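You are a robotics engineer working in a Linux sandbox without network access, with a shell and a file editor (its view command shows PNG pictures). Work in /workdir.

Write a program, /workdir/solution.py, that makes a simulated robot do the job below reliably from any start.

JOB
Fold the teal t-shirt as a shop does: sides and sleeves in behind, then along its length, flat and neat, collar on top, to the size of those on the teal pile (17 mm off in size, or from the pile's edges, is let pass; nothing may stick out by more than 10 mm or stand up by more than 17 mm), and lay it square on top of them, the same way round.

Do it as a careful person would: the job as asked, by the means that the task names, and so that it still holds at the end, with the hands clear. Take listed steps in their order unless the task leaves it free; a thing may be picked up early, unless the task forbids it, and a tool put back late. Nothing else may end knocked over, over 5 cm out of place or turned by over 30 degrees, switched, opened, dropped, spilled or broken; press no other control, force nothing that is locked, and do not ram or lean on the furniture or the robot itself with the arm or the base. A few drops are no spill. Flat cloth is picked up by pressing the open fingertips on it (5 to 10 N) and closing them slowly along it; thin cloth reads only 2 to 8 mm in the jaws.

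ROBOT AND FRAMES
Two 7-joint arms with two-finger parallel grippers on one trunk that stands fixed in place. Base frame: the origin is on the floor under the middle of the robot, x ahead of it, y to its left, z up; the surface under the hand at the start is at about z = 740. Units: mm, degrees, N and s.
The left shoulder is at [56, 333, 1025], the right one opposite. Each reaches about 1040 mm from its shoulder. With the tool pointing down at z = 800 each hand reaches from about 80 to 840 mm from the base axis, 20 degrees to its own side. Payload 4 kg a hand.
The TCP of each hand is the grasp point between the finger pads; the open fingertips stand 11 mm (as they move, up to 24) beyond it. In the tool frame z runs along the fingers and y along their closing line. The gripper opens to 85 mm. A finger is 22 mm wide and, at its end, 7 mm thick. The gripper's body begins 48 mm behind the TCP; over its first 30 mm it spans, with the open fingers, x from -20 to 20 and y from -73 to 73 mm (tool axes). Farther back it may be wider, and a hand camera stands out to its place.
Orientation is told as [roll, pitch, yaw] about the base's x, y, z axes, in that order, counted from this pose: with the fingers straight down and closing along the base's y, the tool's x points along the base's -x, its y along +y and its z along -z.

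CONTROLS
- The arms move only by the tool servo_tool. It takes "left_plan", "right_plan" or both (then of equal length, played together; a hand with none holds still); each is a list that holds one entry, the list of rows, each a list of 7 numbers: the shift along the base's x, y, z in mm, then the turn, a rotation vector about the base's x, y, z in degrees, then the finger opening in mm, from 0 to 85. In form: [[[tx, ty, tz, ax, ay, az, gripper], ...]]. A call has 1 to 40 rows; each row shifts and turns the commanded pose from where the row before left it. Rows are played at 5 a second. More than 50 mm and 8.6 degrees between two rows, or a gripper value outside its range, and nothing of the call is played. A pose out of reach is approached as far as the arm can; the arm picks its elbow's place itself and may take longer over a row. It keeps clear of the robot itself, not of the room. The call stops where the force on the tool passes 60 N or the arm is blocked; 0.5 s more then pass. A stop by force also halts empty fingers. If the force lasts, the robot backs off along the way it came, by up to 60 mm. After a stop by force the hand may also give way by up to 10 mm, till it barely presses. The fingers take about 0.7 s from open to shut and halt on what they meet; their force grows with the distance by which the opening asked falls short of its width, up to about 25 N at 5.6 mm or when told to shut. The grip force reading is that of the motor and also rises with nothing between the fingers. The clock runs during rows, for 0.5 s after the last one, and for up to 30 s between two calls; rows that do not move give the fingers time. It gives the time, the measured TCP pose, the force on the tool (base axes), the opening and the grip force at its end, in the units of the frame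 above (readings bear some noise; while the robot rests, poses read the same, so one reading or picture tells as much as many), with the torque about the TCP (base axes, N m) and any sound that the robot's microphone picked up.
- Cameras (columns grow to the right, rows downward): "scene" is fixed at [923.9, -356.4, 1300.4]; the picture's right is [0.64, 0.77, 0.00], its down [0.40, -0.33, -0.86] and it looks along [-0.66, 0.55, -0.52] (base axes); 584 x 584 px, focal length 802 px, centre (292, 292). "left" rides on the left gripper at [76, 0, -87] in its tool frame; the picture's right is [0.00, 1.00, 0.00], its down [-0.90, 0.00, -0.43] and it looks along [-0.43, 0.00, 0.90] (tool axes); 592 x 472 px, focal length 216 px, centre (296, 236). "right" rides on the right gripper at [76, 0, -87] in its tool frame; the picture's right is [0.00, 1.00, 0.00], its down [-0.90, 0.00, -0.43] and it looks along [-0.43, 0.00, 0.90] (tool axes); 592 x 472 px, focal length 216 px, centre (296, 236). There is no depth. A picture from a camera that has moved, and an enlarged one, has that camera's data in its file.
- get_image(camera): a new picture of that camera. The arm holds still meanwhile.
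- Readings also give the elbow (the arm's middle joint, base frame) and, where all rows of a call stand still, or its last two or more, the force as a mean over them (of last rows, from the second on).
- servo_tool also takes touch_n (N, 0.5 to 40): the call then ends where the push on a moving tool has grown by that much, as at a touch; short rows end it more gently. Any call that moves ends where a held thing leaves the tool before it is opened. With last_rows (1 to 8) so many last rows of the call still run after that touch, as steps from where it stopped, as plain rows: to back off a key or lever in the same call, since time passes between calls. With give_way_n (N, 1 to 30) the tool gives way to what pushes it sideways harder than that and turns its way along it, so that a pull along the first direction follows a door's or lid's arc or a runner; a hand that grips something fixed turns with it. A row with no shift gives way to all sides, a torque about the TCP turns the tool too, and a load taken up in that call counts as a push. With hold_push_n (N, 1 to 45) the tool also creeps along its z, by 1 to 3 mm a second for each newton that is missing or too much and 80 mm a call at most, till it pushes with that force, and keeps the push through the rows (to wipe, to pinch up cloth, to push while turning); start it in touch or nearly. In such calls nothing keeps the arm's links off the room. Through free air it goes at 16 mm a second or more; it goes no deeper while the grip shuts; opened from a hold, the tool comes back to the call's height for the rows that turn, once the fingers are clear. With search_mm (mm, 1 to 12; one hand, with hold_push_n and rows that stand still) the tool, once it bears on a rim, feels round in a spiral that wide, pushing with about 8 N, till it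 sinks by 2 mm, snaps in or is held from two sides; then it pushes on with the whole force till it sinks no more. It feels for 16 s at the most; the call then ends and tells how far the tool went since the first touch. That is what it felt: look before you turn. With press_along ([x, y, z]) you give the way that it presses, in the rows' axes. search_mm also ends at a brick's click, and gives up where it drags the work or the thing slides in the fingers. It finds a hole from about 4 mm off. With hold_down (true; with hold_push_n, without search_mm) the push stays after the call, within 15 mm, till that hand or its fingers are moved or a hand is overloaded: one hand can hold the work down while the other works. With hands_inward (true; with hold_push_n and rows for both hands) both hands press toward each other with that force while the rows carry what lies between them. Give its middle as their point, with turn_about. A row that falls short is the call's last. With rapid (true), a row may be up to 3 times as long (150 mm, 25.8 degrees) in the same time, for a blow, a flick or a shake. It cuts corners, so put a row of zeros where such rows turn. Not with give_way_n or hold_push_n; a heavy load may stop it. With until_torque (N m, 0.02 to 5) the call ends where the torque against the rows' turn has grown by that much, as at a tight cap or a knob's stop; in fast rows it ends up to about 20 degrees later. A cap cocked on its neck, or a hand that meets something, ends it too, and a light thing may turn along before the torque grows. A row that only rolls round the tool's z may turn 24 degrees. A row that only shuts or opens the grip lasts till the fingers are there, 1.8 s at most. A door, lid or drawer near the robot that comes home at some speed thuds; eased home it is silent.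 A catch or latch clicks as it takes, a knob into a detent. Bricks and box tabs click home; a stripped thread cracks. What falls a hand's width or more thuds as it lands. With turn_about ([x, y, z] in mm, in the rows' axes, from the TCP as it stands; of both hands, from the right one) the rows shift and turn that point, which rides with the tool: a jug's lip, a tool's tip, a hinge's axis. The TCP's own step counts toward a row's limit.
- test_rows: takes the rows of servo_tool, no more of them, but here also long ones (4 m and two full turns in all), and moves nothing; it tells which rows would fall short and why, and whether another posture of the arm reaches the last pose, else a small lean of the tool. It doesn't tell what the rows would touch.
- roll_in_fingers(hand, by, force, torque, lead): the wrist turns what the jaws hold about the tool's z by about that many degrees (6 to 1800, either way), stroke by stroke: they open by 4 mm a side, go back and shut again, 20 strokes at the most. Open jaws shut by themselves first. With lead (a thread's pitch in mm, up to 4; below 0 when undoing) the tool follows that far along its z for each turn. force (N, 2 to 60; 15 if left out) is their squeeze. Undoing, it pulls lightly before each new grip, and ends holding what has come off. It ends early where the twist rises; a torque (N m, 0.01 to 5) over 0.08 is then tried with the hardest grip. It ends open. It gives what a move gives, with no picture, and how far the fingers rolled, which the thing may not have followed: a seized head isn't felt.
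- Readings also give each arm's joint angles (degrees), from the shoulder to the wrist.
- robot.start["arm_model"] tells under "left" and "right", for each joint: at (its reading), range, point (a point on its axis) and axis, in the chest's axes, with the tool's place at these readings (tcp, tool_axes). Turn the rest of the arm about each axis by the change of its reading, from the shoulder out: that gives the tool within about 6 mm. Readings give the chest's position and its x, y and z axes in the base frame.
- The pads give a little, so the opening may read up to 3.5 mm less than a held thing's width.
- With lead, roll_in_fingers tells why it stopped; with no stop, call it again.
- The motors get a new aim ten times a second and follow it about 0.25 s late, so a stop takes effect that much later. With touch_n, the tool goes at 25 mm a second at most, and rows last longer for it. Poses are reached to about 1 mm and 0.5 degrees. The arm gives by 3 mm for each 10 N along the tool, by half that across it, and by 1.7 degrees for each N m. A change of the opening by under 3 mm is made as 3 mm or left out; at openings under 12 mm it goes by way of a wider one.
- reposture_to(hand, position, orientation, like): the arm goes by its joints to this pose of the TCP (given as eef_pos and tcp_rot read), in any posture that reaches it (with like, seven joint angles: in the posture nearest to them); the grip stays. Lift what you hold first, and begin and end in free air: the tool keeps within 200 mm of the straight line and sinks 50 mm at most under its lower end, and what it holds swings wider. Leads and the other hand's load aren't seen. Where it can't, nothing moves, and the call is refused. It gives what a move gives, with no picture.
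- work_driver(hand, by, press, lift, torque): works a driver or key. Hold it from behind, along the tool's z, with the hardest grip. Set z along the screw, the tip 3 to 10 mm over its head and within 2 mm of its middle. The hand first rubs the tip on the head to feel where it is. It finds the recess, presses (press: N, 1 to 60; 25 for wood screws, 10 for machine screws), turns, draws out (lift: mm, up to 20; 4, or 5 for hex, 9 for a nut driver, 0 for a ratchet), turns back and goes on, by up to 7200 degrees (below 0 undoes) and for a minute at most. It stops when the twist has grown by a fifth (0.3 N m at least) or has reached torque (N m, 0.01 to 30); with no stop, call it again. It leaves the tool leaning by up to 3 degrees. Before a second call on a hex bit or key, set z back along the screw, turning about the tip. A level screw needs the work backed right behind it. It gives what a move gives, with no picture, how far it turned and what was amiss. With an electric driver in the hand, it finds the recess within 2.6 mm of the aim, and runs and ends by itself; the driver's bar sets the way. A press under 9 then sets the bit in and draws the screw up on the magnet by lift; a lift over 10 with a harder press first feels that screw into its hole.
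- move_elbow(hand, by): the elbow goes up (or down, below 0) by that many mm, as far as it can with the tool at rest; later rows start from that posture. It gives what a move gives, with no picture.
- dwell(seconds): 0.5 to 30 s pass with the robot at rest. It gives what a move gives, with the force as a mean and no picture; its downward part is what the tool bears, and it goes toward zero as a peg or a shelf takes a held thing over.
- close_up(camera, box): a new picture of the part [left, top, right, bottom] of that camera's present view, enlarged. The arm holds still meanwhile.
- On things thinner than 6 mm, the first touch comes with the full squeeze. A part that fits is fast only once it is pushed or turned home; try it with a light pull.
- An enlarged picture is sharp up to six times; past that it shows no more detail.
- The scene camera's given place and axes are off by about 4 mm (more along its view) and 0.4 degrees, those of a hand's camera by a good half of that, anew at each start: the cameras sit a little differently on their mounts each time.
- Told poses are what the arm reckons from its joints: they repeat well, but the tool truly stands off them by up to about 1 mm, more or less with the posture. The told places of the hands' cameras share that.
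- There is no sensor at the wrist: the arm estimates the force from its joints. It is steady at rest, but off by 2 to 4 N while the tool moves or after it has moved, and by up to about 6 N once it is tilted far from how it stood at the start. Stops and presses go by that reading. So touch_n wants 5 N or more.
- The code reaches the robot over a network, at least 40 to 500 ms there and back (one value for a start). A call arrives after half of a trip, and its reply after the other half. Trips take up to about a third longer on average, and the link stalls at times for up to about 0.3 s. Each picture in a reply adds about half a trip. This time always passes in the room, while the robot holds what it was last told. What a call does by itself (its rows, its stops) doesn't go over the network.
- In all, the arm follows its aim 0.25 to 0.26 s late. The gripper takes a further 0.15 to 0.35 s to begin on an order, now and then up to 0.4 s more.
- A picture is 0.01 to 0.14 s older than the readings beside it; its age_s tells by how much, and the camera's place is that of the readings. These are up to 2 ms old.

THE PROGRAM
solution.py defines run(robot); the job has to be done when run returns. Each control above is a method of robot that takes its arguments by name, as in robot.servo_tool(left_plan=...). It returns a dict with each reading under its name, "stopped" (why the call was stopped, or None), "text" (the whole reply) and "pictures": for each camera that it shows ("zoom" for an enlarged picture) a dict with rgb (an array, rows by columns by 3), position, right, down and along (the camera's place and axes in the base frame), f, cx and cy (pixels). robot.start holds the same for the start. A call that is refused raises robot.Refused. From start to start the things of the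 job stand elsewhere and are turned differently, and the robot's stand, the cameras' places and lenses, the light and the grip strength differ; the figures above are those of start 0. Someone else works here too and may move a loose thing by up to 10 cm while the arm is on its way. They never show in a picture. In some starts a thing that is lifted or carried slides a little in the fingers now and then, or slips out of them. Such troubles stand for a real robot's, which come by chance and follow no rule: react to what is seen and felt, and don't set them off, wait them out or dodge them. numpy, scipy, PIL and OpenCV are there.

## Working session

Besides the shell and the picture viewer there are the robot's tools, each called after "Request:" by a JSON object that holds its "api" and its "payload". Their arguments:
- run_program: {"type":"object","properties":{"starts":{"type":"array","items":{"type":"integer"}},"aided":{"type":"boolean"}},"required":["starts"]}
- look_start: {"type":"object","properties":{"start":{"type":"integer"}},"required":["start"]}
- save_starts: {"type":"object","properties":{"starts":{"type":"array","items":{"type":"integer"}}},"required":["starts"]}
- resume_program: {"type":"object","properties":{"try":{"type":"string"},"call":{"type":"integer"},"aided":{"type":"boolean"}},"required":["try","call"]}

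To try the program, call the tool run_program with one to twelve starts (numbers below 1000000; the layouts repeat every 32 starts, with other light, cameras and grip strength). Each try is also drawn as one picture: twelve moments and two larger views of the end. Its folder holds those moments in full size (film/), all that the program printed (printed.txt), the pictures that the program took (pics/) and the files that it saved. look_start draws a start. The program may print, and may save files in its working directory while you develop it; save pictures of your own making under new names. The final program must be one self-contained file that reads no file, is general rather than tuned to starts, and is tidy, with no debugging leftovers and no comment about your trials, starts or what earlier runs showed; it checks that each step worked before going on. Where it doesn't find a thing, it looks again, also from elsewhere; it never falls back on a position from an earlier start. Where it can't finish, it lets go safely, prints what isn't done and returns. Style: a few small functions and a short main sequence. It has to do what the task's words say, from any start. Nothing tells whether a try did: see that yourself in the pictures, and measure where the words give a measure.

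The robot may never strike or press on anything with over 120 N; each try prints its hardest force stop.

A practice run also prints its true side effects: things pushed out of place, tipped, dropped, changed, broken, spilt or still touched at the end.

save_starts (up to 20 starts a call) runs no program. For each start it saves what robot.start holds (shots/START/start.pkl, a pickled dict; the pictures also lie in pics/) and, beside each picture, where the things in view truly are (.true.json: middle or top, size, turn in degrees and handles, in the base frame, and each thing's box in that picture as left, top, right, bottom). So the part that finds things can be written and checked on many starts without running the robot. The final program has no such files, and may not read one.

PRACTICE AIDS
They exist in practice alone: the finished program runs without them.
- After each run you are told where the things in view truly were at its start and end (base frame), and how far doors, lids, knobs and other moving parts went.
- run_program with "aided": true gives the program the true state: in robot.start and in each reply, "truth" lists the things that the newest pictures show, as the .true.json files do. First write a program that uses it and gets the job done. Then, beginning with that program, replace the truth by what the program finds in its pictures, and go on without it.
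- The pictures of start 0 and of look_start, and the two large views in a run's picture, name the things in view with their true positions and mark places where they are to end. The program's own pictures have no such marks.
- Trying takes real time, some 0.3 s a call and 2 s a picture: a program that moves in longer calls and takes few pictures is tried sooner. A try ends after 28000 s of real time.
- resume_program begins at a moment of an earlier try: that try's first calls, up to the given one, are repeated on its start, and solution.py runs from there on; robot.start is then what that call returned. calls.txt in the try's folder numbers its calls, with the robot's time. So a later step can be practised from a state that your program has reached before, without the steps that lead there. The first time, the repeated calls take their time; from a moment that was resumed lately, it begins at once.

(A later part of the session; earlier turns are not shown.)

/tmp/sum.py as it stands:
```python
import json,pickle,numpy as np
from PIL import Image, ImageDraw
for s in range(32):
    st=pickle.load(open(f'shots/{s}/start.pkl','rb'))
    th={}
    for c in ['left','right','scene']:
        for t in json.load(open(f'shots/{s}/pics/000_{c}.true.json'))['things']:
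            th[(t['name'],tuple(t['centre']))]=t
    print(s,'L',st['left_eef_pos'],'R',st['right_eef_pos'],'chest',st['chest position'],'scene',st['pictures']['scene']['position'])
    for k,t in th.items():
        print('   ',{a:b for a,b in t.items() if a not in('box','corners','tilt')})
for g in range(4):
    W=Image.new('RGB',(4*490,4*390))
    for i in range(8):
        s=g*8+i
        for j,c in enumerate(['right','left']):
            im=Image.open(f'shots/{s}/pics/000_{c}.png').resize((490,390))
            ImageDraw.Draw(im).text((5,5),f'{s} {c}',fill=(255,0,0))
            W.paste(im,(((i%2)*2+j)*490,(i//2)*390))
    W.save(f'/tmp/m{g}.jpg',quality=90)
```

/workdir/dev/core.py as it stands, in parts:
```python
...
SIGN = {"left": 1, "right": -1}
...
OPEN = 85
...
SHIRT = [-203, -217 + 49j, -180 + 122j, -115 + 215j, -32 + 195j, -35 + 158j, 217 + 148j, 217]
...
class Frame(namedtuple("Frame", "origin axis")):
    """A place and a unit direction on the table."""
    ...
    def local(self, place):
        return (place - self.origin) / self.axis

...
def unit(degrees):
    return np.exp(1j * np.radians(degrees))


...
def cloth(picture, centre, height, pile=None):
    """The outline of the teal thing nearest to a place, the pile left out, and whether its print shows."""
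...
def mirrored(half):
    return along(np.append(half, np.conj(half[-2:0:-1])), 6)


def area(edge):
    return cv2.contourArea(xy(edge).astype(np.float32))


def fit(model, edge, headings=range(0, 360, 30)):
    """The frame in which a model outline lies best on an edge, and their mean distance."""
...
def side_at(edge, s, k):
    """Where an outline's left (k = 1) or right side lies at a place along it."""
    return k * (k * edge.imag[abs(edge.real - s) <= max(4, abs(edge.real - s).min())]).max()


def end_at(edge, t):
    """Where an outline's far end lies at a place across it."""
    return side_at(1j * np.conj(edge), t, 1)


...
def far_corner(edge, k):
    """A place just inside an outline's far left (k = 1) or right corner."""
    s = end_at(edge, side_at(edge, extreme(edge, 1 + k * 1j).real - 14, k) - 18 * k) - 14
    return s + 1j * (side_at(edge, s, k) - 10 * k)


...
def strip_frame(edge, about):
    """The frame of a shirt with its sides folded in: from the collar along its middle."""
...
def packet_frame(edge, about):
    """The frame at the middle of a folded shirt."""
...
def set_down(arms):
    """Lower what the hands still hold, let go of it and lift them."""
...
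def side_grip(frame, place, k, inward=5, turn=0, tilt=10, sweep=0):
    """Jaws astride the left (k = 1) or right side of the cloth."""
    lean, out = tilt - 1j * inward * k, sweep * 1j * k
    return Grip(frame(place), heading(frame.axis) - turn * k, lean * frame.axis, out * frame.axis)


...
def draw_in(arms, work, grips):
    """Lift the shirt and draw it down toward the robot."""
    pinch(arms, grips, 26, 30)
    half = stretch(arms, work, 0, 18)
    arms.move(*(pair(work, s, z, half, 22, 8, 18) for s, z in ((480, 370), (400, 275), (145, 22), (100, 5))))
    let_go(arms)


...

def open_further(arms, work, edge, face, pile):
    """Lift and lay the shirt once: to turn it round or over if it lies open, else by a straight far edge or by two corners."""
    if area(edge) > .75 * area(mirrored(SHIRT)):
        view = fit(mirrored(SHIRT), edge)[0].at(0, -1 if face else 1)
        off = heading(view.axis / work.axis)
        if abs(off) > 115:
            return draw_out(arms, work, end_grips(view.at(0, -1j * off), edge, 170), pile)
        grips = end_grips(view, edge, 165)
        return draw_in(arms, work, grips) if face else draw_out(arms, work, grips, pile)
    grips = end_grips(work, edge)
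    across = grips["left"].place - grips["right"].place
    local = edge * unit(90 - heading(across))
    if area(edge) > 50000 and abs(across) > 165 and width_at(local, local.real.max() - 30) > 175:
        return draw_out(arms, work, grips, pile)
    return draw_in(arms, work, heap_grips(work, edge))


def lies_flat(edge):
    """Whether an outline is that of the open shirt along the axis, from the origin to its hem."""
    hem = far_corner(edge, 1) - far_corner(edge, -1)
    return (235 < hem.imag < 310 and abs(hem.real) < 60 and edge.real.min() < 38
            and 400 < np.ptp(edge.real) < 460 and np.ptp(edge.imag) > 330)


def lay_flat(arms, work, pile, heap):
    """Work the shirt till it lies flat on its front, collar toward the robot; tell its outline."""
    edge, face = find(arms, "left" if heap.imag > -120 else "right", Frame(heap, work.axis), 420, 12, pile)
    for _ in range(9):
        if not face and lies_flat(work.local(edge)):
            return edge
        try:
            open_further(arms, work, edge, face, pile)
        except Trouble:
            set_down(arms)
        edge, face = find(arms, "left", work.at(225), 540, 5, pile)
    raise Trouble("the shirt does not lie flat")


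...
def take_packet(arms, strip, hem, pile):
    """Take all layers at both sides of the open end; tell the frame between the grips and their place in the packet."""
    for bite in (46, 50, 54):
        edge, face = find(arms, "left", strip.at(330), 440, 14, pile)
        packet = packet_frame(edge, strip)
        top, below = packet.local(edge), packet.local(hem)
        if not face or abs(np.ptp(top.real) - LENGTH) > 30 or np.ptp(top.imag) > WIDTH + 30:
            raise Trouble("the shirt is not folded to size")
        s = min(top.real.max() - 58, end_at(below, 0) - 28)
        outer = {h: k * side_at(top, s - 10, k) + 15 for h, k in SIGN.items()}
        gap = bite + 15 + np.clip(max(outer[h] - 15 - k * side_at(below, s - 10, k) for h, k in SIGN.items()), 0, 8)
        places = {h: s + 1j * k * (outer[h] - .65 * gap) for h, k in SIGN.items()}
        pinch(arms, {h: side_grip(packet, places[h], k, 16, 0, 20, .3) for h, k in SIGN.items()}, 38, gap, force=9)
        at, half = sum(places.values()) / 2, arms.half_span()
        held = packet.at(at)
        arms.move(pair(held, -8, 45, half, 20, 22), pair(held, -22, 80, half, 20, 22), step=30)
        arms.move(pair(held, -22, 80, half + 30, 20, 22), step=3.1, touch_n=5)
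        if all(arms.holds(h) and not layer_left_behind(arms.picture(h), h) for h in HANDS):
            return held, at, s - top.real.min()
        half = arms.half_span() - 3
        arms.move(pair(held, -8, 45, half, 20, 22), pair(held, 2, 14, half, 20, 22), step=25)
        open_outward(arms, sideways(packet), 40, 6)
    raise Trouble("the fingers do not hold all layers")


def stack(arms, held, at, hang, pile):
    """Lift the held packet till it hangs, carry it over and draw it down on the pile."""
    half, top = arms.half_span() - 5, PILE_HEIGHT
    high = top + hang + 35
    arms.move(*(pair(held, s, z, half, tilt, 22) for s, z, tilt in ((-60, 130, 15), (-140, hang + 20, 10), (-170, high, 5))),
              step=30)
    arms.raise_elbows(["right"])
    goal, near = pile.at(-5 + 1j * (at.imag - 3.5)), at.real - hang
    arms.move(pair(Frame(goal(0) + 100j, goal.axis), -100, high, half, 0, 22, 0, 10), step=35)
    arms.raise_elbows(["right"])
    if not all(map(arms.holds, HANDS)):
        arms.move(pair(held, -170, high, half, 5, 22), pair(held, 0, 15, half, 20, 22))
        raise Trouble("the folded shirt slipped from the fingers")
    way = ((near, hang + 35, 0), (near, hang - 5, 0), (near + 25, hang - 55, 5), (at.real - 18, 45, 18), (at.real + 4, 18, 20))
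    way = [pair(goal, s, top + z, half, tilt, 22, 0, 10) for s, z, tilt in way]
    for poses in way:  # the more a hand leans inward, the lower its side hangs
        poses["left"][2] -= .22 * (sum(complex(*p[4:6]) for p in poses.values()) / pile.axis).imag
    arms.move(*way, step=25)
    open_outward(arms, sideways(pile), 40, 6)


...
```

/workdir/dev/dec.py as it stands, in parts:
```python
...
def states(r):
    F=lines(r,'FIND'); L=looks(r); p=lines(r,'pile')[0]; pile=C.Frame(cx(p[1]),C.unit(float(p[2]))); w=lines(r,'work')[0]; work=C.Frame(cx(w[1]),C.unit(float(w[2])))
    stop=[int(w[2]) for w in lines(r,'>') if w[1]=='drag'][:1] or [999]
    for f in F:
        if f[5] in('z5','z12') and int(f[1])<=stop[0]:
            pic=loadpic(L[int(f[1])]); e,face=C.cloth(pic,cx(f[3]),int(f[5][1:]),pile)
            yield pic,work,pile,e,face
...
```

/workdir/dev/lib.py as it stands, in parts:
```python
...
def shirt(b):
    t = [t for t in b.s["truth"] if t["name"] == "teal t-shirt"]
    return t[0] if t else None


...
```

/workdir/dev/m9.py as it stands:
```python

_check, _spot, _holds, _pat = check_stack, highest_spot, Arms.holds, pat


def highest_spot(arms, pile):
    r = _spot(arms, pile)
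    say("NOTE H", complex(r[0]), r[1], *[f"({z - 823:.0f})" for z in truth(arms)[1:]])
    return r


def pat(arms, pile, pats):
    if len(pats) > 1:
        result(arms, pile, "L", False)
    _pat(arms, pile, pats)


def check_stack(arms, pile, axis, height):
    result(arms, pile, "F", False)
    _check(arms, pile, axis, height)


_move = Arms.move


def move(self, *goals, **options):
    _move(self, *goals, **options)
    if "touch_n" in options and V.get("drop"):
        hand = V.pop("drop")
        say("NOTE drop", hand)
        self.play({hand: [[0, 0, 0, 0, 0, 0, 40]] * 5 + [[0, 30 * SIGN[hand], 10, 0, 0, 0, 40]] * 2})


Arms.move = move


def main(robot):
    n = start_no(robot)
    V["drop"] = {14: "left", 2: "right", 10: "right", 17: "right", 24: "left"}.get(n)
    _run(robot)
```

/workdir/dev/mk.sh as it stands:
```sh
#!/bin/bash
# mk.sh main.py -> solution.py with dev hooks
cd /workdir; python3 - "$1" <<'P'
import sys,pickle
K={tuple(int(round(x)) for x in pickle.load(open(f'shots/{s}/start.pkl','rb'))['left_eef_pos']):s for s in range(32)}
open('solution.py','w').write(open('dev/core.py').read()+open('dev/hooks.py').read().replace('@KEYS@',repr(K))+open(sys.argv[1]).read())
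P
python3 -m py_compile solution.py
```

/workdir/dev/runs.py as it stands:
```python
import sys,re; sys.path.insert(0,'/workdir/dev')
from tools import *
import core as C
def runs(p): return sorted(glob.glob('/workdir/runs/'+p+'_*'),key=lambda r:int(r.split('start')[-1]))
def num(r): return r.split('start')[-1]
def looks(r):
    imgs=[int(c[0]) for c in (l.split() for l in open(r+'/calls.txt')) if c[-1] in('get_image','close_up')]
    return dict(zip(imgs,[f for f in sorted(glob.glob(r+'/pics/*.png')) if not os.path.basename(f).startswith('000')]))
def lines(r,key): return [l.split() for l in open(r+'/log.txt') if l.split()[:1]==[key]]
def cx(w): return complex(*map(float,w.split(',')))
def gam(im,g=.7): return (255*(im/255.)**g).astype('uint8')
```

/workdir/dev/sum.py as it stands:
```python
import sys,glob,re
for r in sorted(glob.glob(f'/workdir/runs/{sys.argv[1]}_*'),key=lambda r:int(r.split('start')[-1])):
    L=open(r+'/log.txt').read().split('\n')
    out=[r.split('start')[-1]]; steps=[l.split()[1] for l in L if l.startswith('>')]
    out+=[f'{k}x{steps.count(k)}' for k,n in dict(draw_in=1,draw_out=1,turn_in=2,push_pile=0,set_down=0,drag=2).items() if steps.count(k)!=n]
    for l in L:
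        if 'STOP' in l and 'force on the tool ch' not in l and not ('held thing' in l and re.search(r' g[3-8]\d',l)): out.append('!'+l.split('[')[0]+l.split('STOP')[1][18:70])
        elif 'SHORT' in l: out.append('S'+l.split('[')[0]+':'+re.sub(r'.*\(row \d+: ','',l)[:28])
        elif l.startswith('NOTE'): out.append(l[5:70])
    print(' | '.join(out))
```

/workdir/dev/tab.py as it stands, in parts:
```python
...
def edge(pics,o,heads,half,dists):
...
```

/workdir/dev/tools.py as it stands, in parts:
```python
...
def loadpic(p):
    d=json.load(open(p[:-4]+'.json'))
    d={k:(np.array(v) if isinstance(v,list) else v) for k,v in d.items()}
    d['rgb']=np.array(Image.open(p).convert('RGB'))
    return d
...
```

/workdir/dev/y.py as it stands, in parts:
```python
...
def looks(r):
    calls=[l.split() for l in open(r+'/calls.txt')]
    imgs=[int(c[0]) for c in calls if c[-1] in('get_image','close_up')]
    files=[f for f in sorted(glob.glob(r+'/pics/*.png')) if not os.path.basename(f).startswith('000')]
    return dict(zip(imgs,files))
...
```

```bash
cd /workdir; cp dev/core.py dev/core_032.py; python3 - <<'P'
s=open('dev/core.py').read()
def rep(a,b):
    global s
    assert s.count(a)==1,(a,s.count(a))
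    s=s.replace(a,b)
rep('''    hem = far_corner(edge, 1) - far_corner(edge, -1)
    return (235 < hem.imag < 310 and abs(hem.real) < 60 and edge.real.min() < 38
            and 400 < np.ptp(edge.real) < 460 and np.ptp(edge.imag) > 330)
''','''    shirt, error = fit(mirrored(SHIRT), edge, [0])
    hem = far_corner(edge, 1) - far_corner(edge, -1)
    return error < 7.2 and abs(shirt.origin - 225) < 60 and 235 < hem.imag < 310 and abs(hem.real) < 45 and edge.real.min() < 38
''')
rep('''    for _ in range(9):
        if not face and lies_flat(work.local(edge)):
            return edge
        try:
            open_further(arms, work, edge, face, pile)
        except Trouble:
            set_down(arms)
''','''    before = 0
    for _ in range(10):
        if not face and lies_flat(work.local(edge)):
            return edge
        try:
            if area(edge) > 70000 and not face and abs(area(edge) - before) < 5000:
                draw_in(arms, work, near_grips(work, edge))
            else:
                open_further(arms, work, edge, face, pile)
        except Trouble:
            set_down(arms)
        before = area(edge)
''')
rep('''def open_further(''','''def near_grips(work, edge):
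    """Grips on the two corners that lie toward the robot."""
    mirror = -np.conj(work.local(edge))
    return {h: side_grip(work, -np.conj(far_corner(mirror, k)), k) for h, k in SIGN.items()}


def open_further(''')
rep('''    for bite in (46, 50, 54):''','''    for bite, margin in ((46, 28), (56, 42), (60, 50)):''')
rep('''end_at(below, 0) - 28)''','''end_at(below, 0) - margin)''')
rep('''        gap = bite + 15 + np.clip(max(outer[h] - 15 - k * side_at(below, s - 10, k) for h, k in SIGN.items()), 0, 8)
''','''        inset = max(outer[h] - 15 - k * side_at(below, s + ds, k) for h, k in SIGN.items() for ds in (-10, 12))
        gap = min(bite + 15 + np.clip(inset, 0, 16), OPEN)
''')
rep('at.imag - 3.5','at.imag - 5.5')
open('dev/core.py','w').write(s)
P
cd dev; python3 - <<'P'
from dec import *
for t in ('028','030','031','032'):
  o=[]
  for r in runs(t):
    F=lines(r,'FIND'); L=looks(r); pl=lines(r,'pile')[0]; pile=C.Frame(cx(pl[1]),C.unit(float(pl[2]))); w=lines(r,'work')[0]; work=C.Frame(cx(w[1]),C.unit(float(w[2])))
    S=list(states(r)); flags=''.join('Y' if not f and C.lies_flat(work.local(e)) else 's' if C.area(e)>70000 and not f and i and abs(C.area(e)-C.area(S[i-1][3]))<5000 else '.' for i,(_,_,_,e,f) in enumerate(S))
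    f9=[w for w in F if w[5]=='z9']; f14=[w for w in F if w[5]=='z14']; x=''
    if f14:
        e=C.cloth(loadpic(L[int(f9[-1][1])]),cx(f9[-1][3]),9,pile)[0]; st=C.strip_frame(e,work)
        e2=C.cloth(loadpic(L[int(f14[0][1])]),cx(f14[0][3]),14,pile)[0]; pk=C.packet_frame(e2,st); top,below=pk.local(e2),pk.local(e)
        s=min(top.real.max()-58,C.end_at(below,0)-28)
        x=' '.join('%.0f'%max(k*C.side_at(top,s-10,k)-k*C.side_at(below,s+d,k) for k in (1,-1)) for d in (-10,12))+' (%.0f)'%(top.real.max()-s)
    o.append(f'{num(r)}:{flags} {x}')
  print(*o,sep=' | ')
P
```

```text
1:..Y 4 4 (60) | 6:..Y 14 15 (63) | 8:..Y 5 9 (58) | 11:..Y 7 8 (66) | 20:..Y 2 2 (64) | 21:..Y 10 11 (67) | 23:..Y 2 1 (70) | 29:..Y 2 3 (72) | 30:..Y 14 17 (68) | 68:..Y 5 8 (64) | 76:..Y 9 11 (70) | 83:..Y 2 2 (73)
2:..Y 9 11 (73) | 9:..Y 7 9 (68) | 10:..Y 9 12 (69) | 13:..Y 8 9 (73) | 14:..Y 5 6 (64) | 16:..Y 8 8 (67) | 17:..Y 8 9 (64) | 24:..Y 2 3 (66) | 25:..Y 4 5 (61) | 27:..Y 14 15 (70) | 28:..Y 9 10 (63) | 31:....sss 
2:.......  | 9:...Y 11 10 (77) | 10:.......  | 13:..Y 10 10 (70) | 14:......s  | 16:..Y 0 1 (68) | 17:.......  | 24:...ssss  | 25:..Y 5 8 (62) | 27:..Y 7 9 (66) | 28:..Y 1 2 (64) | 31:..Y 6 7 (61)
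0:..Y 8 17 (59) | 2:.......Y 8 12 (58) | 4:..Y 6 9 (58) | 5:...Y 4 3 (58) | 7:..Y 6 8 (58) | 10:.....sss.s  | 12:..Y 7 8 (58) | 14:.......sY 9 9 (58) | 15:..Y 8 10 (58) | 17:....ssssss  | 18:..Y 7 9 (58) | 24:...... 47 52 (58)
```

```bash
cd /workdir; python3 - <<'P'
s=open('dev/core.py').read()
def rep(a,b):
    global s
    assert s.count(a)==1,(a,s.count(a))
    s=s.replace(a,b)
rep('''        try:
            if area(edge) > 70000 and not face and abs(area(edge) - before) < 5000:
''','''        stuck = not face and area(edge) > 70000 and abs(area(edge) - before) < 5000
        before = 0 if stuck else area(edge)
        try:
            if stuck:
''')
rep('''            set_down(arms)
        before = area(edge)
''','''            set_down(arms)
''')
rep('np.clip(inset, 0, 16)','np.clip(inset, 0, 14)')
open('dev/core.py','w').write(s)
P
cd dev; sed -i 's/V\["drop"\] = .*/V["drop"] = {10: "right", 17: "right", 24: "left"}.get(n)/' m9.py; ./mk.sh dev/m9.py; python3 fake.py ../runs/032_start17; grep -c draw_in /tmp/log.txt;  sed -n '/draw_in/,$p' /tmp/log.txt | grep -A2 draw_in | cut -c1-140 | sed -n '5,7p'; python3 fake.py ../runs/032_start7; tail -2 /tmp/log.txt | cut -c1-100
```

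```text
Not done: the shirt does not lie flat
4
> draw_in 50
51[96|2] L 457,192,26,-1,t11 F0,0,0 g30.0/0 j18,0,0 R 406,-117,26,-1,t11 F0,0,0 g30.0/0 j32,0,0 
52[98|2] L 457,192,10,-1,t11 F0,0,7 g30.0/0 j18,0,0 R 406,-117,10,-1,t11 F0,0,7 g30.0/0 j32,0,0 
114[191|2] L 498,333,290,0,t9 F0,0,0 g85.0/0 j-0,0,0 R 508,-316,320,-0,t9 F0,0,0 g85.0/0 j2,0,0 
  FIND 115 right 568,-316 h-0 z75 face True s -120..124 t -100..112
```

Request:
{"api": "run_program", "payload": {"starts": [10,17,24,0,19,22,26,1,8,11,20,21], "aided": true}}

```text
start 10: the program ran to its end; ended at 468 s after 169 calls; force stops 0; side effects: none; picture: runs/033_start10/film.png
truly, at the start (base frame, mm): teal t-shirt middle [616.0, 77.0, 764.0], its own corners (two of the hem, then the upper outer ends) [[607.0, 106.0, 741.0], [596.0, 83.0, 741.0], [641.0, 28.0, 741.0], [534.0, 89.0, 747.0]], the middle of its top edge [676.0, 79.0, 750.0], 23% lying open; folded teal t-shirt middle [642.0, -292.0, 792.0], turned -59.0 degrees; folded teal t-shirt middle [643.0, -290.0, 771.0], turned -58.0 degrees; folded teal t-shirt middle [642.0, -298.0, 750.0], turned -61.0 degrees
truly, at the end (base frame, mm): teal t-shirt middle [637.0, -295.0, 814.0], its own corners (two of the hem, then the upper outer ends) [[698.0, -225.0, 812.0], [725.0, -281.0, 811.0], [632.0, -232.0, 821.0], [619.0, -312.0, 813.0]], the middle of its top edge [736.0, -239.0, 809.0], 28% lying open; folded teal t-shirt middle [643.0, -292.0, 792.0], turned -59.0 degrees; folded teal t-shirt middle [644.0, -290.0, 771.0], turned -58.0 degrees; folded teal t-shirt middle [642.0, -298.0, 750.0], turned -61.0 degrees

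start 17: the program ran to its end; ended at 387 s after 135 calls; force stops 0; side effects: none; picture: runs/033_start17/film.png
truly, at the start (base frame, mm): teal t-shirt middle [422.0, -47.0, 764.0], its own corners (two of the hem, then the upper outer ends) [[421.0, -16.0, 741.0], [405.0, -36.0, 741.0], [436.0, -99.0, 741.0], [346.0, -16.0, 747.0]], the middle of its top edge [482.0, -58.0, 750.0], 23% lying open; folded teal t-shirt middle [388.0, -338.0, 792.0], turned -100.0 degrees; folded teal t-shirt middle [394.0, -341.0, 771.0], turned -98.0 degrees; folded teal t-shirt middle [387.0, -346.0, 750.0], turned -101.0 degrees
truly, at the end (base frame, mm): teal t-shirt middle [648.0, 9.0, 755.0], its own corners (two of the hem, then the upper outer ends) [[718.0, 60.0, 755.0], [727.0, -54.0, 749.0], [644.0, -3.0, 754.0], [630.0, 31.0, 752.0]], the middle of its top edge [754.0, -8.0, 749.0], 26% lying open; folded teal t-shirt middle [386.0, -354.0, 792.0], turned -98.0 degrees; folded teal t-shirt middle [393.0, -344.0, 771.0], turned -98.0 degrees; folded teal t-shirt middle [386.0, -349.0, 750.0], turned -101.0 degrees
Not done: the pile is not to be found

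start 24: the program ran to its end; ended at 355 s after 150 calls; force stops 0; side effects: none; picture: runs/033_start24/film.png
truly, at the start (base frame, mm): teal t-shirt middle [592.0, 35.0, 764.0], its own corners (two of the hem, then the upper outer ends) [[588.0, 65.0, 741.0], [574.0, 44.0, 741.0], [610.0, -17.0, 741.0], [514.0, 60.0, 747.0]], the middle of its top edge [652.0, 28.0, 750.0], 23% lying open; folded teal t-shirt middle [548.0, -321.0, 792.0], turned -109.0 degrees; folded teal t-shirt middle [553.0, -320.0, 771.0], turned -108.0 degrees; folded teal t-shirt middle [546.0, -323.0, 750.0], turned -110.0 degrees
truly, at the end (base frame, mm): teal t-shirt middle [537.0, -319.0, 813.0], its own corners (two of the hem, then the upper outer ends) [[628.0, -317.0, 811.0], [605.0, -386.0, 812.0], [572.0, -305.0, 810.0], [532.0, -275.0, 820.0]], the middle of its top edge [641.0, -362.0, 811.0], 29% lying open; folded teal t-shirt middle [549.0, -322.0, 792.0], turned -109.0 degrees; folded teal t-shirt middle [553.0, -320.0, 771.0], turned -108.0 degrees; folded teal t-shirt middle [546.0, -323.0, 750.0], turned -110.0 degrees
Not done: the shirt is not square on the pile: its edges are [-4.  1.  3. 12.] mm off

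start 0: the program ran to its end; ended at 278 s after 131 calls; force stops 0; side effects: none; picture: runs/033_start0/film.png
truly, at the start (base frame, mm): teal t-shirt middle [637.0, 127.0, 764.0], its own corners (two of the hem, then the upper outer ends) [[630.0, 157.0, 741.0], [618.0, 135.0, 741.0], [659.0, 77.0, 741.0], [557.0, 145.0, 747.0]], the middle of its top edge [698.0, 126.0, 750.0], 23% lying open; folded teal t-shirt middle [614.0, -264.0, 792.0], turned -116.0 degrees; folded teal t-shirt middle [619.0, -258.0, 771.0], turned -115.0 degrees; folded teal t-shirt middle [611.0, -261.0, 750.0], turned -118.0 degrees
truly, at the end (base frame, mm): teal t-shirt middle [600.0, -265.0, 813.0], its own corners (two of the hem, then the upper outer ends) [[688.0, -268.0, 812.0], [652.0, -331.0, 810.0], [636.0, -240.0, 818.0], [589.0, -237.0, 807.0]], the middle of its top edge [703.0, -322.0, 805.0], 30% lying open; folded teal t-shirt middle [615.0, -264.0, 792.0], turned -116.0 degrees; folded teal t-shirt middle [619.0, -258.0, 771.0], turned -115.0 degrees; folded teal t-shirt middle [611.0, -261.0, 750.0], turned -118.0 degrees
Not done: the shirt is not square on the pile: its edges are [-2. -0.  0. 15.] mm off

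start 19: the program ran to its end; ended at 298 s after 130 calls; force stops 0; side effects: none; picture: runs/033_start19/film.png
truly, at the start (base frame, mm): teal t-shirt middle [655.0, 86.0, 764.0], its own corners (two of the hem, then the upper outer ends) [[660.0, 116.0, 741.0], [640.0, 100.0, 741.0], [656.0, 31.0, 741.0], [588.0, 133.0, 747.0]], the middle of its top edge [710.0, 61.0, 750.0], 23% lying open; folded teal t-shirt middle [683.0, -206.0, 792.0], turned -77.0 degrees; folded teal t-shirt middle [689.0, -196.0, 771.0], turned -76.0 degrees; folded teal t-shirt middle [685.0, -203.0, 750.0], turned -79.0 degrees
truly, at the end (base frame, mm): teal t-shirt middle [680.0, -207.0, 815.0], its own corners (two of the hem, then the upper outer ends) [[762.0, -181.0, 808.0], [759.0, -229.0, 811.0], [698.0, -172.0, 826.0], [668.0, -191.0, 816.0]], the middle of its top edge [791.0, -174.0, 804.0], 26% lying open; folded teal t-shirt middle [685.0, -206.0, 792.0], turned -77.0 degrees; folded teal t-shirt middle [689.0, -196.0, 771.0], turned -76.0 degrees; folded teal t-shirt middle [685.0, -203.0, 750.0], turned -79.0 degrees

start 22: the program ran to its end; ended at 295 s after 129 calls; force stops 0; side effects: none; picture: runs/033_start22/film.png
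truly, at the start (base frame, mm): teal t-shirt middle [482.0, -40.0, 764.0], its own corners (two of the hem, then the upper outer ends) [[470.0, -11.0, 741.0], [461.0, -35.0, 741.0], [511.0, -85.0, 741.0], [399.0, -35.0, 747.0]], the middle of its top edge [542.0, -32.0, 750.0], 23% lying open; folded teal t-shirt middle [618.0, -333.0, 792.0], turned -94.0 degrees; folded teal t-shirt middle [624.0, -331.0, 771.0], turned -93.0 degrees; folded teal t-shirt middle [618.0, -338.0, 750.0], turned -96.0 degrees
truly, at the end (base frame, mm): teal t-shirt middle [607.0, -337.0, 814.0], its own corners (two of the hem, then the upper outer ends) [[702.0, -306.0, 809.0], [685.0, -374.0, 810.0], [623.0, -325.0, 815.0], [582.0, -332.0, 815.0]], the middle of its top edge [716.0, -340.0, 804.0], 28% lying open; folded teal t-shirt middle [619.0, -333.0, 792.0], turned -94.0 degrees; folded teal t-shirt middle [624.0, -331.0, 771.0], turned -93.0 degrees; folded teal t-shirt middle [618.0, -338.0, 750.0], turned -96.0 degrees

start 26: the program ran to its end; ended at 278 s after 125 calls; force stops 0; side effects: none; picture: runs/033_start26/film.png
truly, at the start (base frame, mm): teal t-shirt middle [626.0, 41.0, 764.0], its own corners (two of the hem, then the upper outer ends) [[629.0, 71.0, 741.0], [610.0, 54.0, 741.0], [631.0, -13.0, 741.0], [555.0, 83.0, 747.0]], the middle of its top edge [683.0, 20.0, 750.0], 24% lying open; folded teal t-shirt middle [719.0, -265.0, 792.0], turned -67.0 degrees; folded teal t-shirt middle [722.0, -262.0, 771.0], turned -66.0 degrees; folded teal t-shirt middle [720.0, -268.0, 750.0], turned -69.0 degrees
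truly, at the end (base frame, mm): teal t-shirt middle [708.0, -270.0, 813.0], its own corners (two of the hem, then the upper outer ends) [[763.0, -216.0, 811.0], [797.0, -275.0, 811.0], [710.0, -273.0, 807.0], [632.0, -196.0, 788.0]], the middle of its top edge [822.0, -222.0, 804.0], 32% lying open; folded teal t-shirt middle [720.0, -265.0, 792.0], turned -67.0 degrees; folded teal t-shirt middle [722.0, -262.0, 771.0], turned -66.0 degrees; folded teal t-shirt middle [720.0, -268.0, 750.0], turned -69.0 degrees
Not done: the shirt is not square on the pile: its edges are [ 4. -2.  5. 16.] mm off

start 1: the program ran to its end; ended at 291 s after 132 calls; force stops 0; side effects: none; picture: runs/033_start1/film.png
truly, at the start (base frame, mm): teal t-shirt middle [527.0, 79.0, 764.0], its own corners (two of the hem, then the upper outer ends) [[521.0, 109.0, 741.0], [508.0, 88.0, 741.0], [546.0, 28.0, 741.0], [447.0, 100.0, 747.0]], the middle of its top edge [587.0, 75.0, 750.0], 24% lying open; folded teal t-shirt middle [504.0, -266.0, 792.0], turned -105.0 degrees; folded teal t-shirt middle [510.0, -267.0, 771.0], turned -103.0 degrees; folded teal t-shirt middle [503.0, -270.0, 750.0], turned -106.0 degrees
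truly, at the end (base frame, mm): teal t-shirt middle [498.0, -267.0, 814.0], its own corners (two of the hem, then the upper outer ends) [[600.0, -253.0, 808.0], [571.0, -320.0, 811.0], [546.0, -229.0, 821.0], [477.0, -262.0, 809.0]], the middle of its top edge [607.0, -297.0, 804.0], 27% lying open; folded teal t-shirt middle [505.0, -266.0, 792.0], turned -105.0 degrees; folded teal t-shirt middle [510.0, -267.0, 771.0], turned -103.0 degrees; folded teal t-shirt middle [503.0, -270.0, 750.0], turned -106.0 degrees

start 8: the program ran to its end; ended at 311 s after 126 calls; force stops 0; side effects: none; picture: runs/033_start8/film.png
truly, at the start (base frame, mm): teal t-shirt middle [631.0, -62.0, 764.0], its own corners (two of the hem, then the upper outer ends) [[619.0, -33.0, 741.0], [611.0, -57.0, 741.0], [662.0, -106.0, 741.0], [548.0, -59.0, 747.0]], the middle of its top edge [691.0, -52.0, 750.0], 23% lying open; folded teal t-shirt middle [592.0, -384.0, 792.0], turned -95.0 degrees; folded teal t-shirt middle [598.0, -382.0, 771.0], turned -94.0 degrees; folded teal t-shirt middle [592.0, -390.0, 750.0], turned -97.0 degrees
truly, at the end (base frame, mm): teal t-shirt middle [593.0, -377.0, 814.0], its own corners (two of the hem, then the upper outer ends) [[681.0, -352.0, 810.0], [680.0, -438.0, 814.0], [619.0, -351.0, 826.0], [595.0, -366.0, 816.0]], the middle of its top edge [706.0, -384.0, 803.0], 28% lying open; folded teal t-shirt middle [593.0, -384.0, 792.0], turned -95.0 degrees; folded teal t-shirt middle [598.0, -382.0, 771.0], turned -94.0 degrees; folded teal t-shirt middle [592.0, -390.0, 750.0], turned -97.0 degrees

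start 11: the program ran to its end; ended at 316 s after 142 calls; force stops 0; side effects: none; picture: runs/033_start11/film.png
truly, at the start (base frame, mm): teal t-shirt middle [610.0, -33.0, 764.0], its own corners (two of the hem, then the upper outer ends) [[598.0, -4.0, 741.0], [589.0, -28.0, 741.0], [639.0, -79.0, 741.0], [527.0, -27.0, 747.0]], the middle of its top edge [670.0, -25.0, 750.0], 24% lying open; folded teal t-shirt middle [631.0, -308.0, 792.0], turned -109.0 degrees; folded teal t-shirt middle [636.0, -307.0, 771.0], turned -108.0 degrees; folded teal t-shirt middle [629.0, -309.0, 750.0], turned -110.0 degrees
truly, at the end (base frame, mm): teal t-shirt middle [628.0, -318.0, 813.0], its own corners (two of the hem, then the upper outer ends) [[720.0, -300.0, 809.0], [677.0, -395.0, 816.0], [681.0, -281.0, 824.0], [626.0, -300.0, 807.0]], the middle of its top edge [735.0, -363.0, 809.0], 29% lying open; folded teal t-shirt middle [632.0, -309.0, 792.0], turned -108.0 degrees; folded teal t-shirt middle [636.0, -307.0, 771.0], turned -108.0 degrees; folded teal t-shirt middle [629.0, -309.0, 750.0], turned -110.0 degrees
Not done: the shirt is not square on the pile: its edges are [ 6. -9. -4. 20.] mm off

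start 20: the program ran to its end; ended at 282 s after 98 calls; force stops 0; side effects: none; picture: runs/033_start20/film.png
truly, at the start (base frame, mm): teal t-shirt middle [621.0, -18.0, 764.0], its own corners (two of the hem, then the upper outer ends) [[604.0, 7.0, 741.0], [601.0, -18.0, 741.0], [661.0, -55.0, 741.0], [540.0, -33.0, 747.0]], the middle of its top edge [678.0, 5.0, 750.0], 24% lying open; folded teal t-shirt middle [613.0, -262.0, 792.0], turned -58.0 degrees; folded teal t-shirt middle [614.0, -259.0, 771.0], turned -57.0 degrees; folded teal t-shirt middle [613.0, -268.0, 750.0], turned -59.0 degrees
truly, at the end (base frame, mm): teal t-shirt middle [794.0, 128.0, 759.0], its own corners (two of the hem, then the upper outer ends) [[868.0, 133.0, 754.0], [847.0, 162.0, 746.0], [802.0, 141.0, 777.0], [789.0, 148.0, 773.0]], the middle of its top edge [903.0, 95.0, 742.0], 26% lying open; folded teal t-shirt middle [613.0, -262.0, 792.0], turned -58.0 degrees; folded teal t-shirt middle [614.0, -259.0, 771.0], turned -57.0 degrees; folded teal t-shirt middle [613.0, -268.0, 750.0], turned -59.0 degrees
Not done: the fingers do not hold all layers

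start 21: the program ran to its end; ended at 298 s after 134 calls; force stops 0; side effects: none; picture: runs/033_start21/film.png
truly, at the start (base frame, mm): teal t-shirt middle [447.0, 56.0, 764.0], its own corners (two of the hem, then the upper outer ends) [[444.0, 86.0, 741.0], [429.0, 66.0, 741.0], [463.0, 4.0, 741.0], [369.0, 82.0, 747.0]], the middle of its top edge [507.0, 48.0, 750.0], 23% lying open; folded teal t-shirt middle [527.0, -271.0, 792.0], turned -121.0 degrees; folded teal t-shirt middle [532.0, -266.0, 771.0], turned -120.0 degrees; folded teal t-shirt middle [524.0, -269.0, 750.0], turned -123.0 degrees
truly, at the end (base frame, mm): teal t-shirt middle [512.0, -270.0, 813.0], its own corners (two of the hem, then the upper outer ends) [[605.0, -268.0, 813.0], [571.0, -340.0, 812.0], [526.0, -252.0, 819.0], [523.0, -251.0, 811.0]], the middle of its top edge [602.0, -338.0, 804.0], 29% lying open; folded teal t-shirt middle [528.0, -271.0, 792.0], turned -121.0 degrees; folded teal t-shirt middle [532.0, -266.0, 771.0], turned -120.0 degrees; folded teal t-shirt middle [524.0, -269.0, 750.0], turned -123.0 degrees
Not done: the shirt is not square on the pile: its edges are [-5.  1. -1. 13.] mm off
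```

```bash
cd /workdir/dev; python3 sum.py 033 | sed 's/![0-9]*(right hand): the held thing left the tool; the comm | //g; s/S[0-9]*:the arm would meet the other | //g; s/ | TROUBLE the shirt is not sq.*//' | cut -c1-330; W=6 python3 y.py 033 250 final
```

```text
0 | set_downx1 | W 185 182 179 181 184 179 | P 228x 188 192 192 | L -122..106 85/107 94/105 90/98 max 99/109 pile+2-2 z852 | H -10,27 7 (14) | F -119..110 85/108 94/106 93/103 max 98/110 pile+3-2 z837
1 | W 170 173 173 177 179 179 | P 221x 182 179 182 | L -109..111 91/99 87/96 89/93 max 91/100 pile+1-2 z841 | H -12,-2 5 (12) | F -110..114 87/96 87/96 90/92 max 90/98 pile+2-2 z835
8 | W 174 173 172 178 181 173 | P 218x 180 182 176 | L -104..115 98/93 102/89 101/88 max 104/93 pile-3-1 z846 | H 39,44 10 (14) | F -101..118 96/87 101/89 99/85 max 103/90 pile-2-1 z837
10 | draw_inx2 | draw_outx4 | set_downx1 | drop right | TROUBLE the shirt slipped from the fingers | W 164 164 167 171 171 170 | P 221x 170 174 177 | L -114..106 83/97 89/90 92/83 max 92/97 pile+2-2 z845 | H 0,25 9 (12) | F -112..114 83/93 90/88 96/83 max 97/93 pile+3-3 z835
11 | set_downx1 | W 182 181 182 184 188 179 | P 221x 188 192 186 | L -104..118 87/117 88/110 90/102 max 93/117 pile-2-1 z847 | H 21,-72 16 (17) | H 26,39 13 (15) | F -106..122 89/116 89/110 93/106 max 93/116 pile-1-1 z838
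17 | draw_inx3 | draw_outx5 | set_downx2 | drop right | TROUBLE the shirt slipped from the fingers | W 173 173 173 176 179 174 | TROUBLE the pile is not to be found
19 | W 162 165 164 164 165 170 | P 219x 169 173 171 | L -109..105 78/93 82/92 86/89 max 86/95 pile+1-1 z852 | H -8,11 15 (17) | F -108..113 78/88 84/86 87/84 max 88/89 pile+3-1 z840
20 | set_downx1 | W 174 174 170 170 174 167 | P 219x 177 179 177 | behind right | P 211x 183 192 183 | behind left | P 206x 186 196 186 | behind left | TROUBLE the fingers do not hold all layers
21 | set_downx1 | W 179 182 180 184 191 180 | P 222x 189 188 189 | L -116..109 87/110 92/105 87/98 max 94/111 pile+1-2 z848 | H -15,12 6 (10) | F -118..109 86/107 94/105 91/98 max 96/108 pile+2-1 z833
22 | W 164 168 170 170 173 165 | P 219x 176 177 176 | L -117..106 89/99 92/99 87/100 max 93/102 pile+1-1 z842 | H -21,7 13 (10) | F -116..111 88/98 92/101 87/100 max 93/103 pile+2-1 z833
24 | draw_inx2 | set_downx2 | drop left | TROUBLE the shirt slipped from the fingers | W 174 173 174 176 177 179 | P 222x 182 179 182 | L -118..106 96/97 92/101 93/103 max 98/104 pile+0-1 z849 | H -12,28 13 (11) | F -118..110 97/95 93/102 94/105 max 98/105 pile+2-1 z834
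26 | set_downx1 | W 173 175 175 177 177 168 | P 221x 187 207 186 | L -115..102 90/110 98/111 90/102 max 99/113 pile+1+0 z849 | H 22,72 13 (14) | F -115..117 92/105 98/110 96/103 max 100/111 pile+2-0 z837
```

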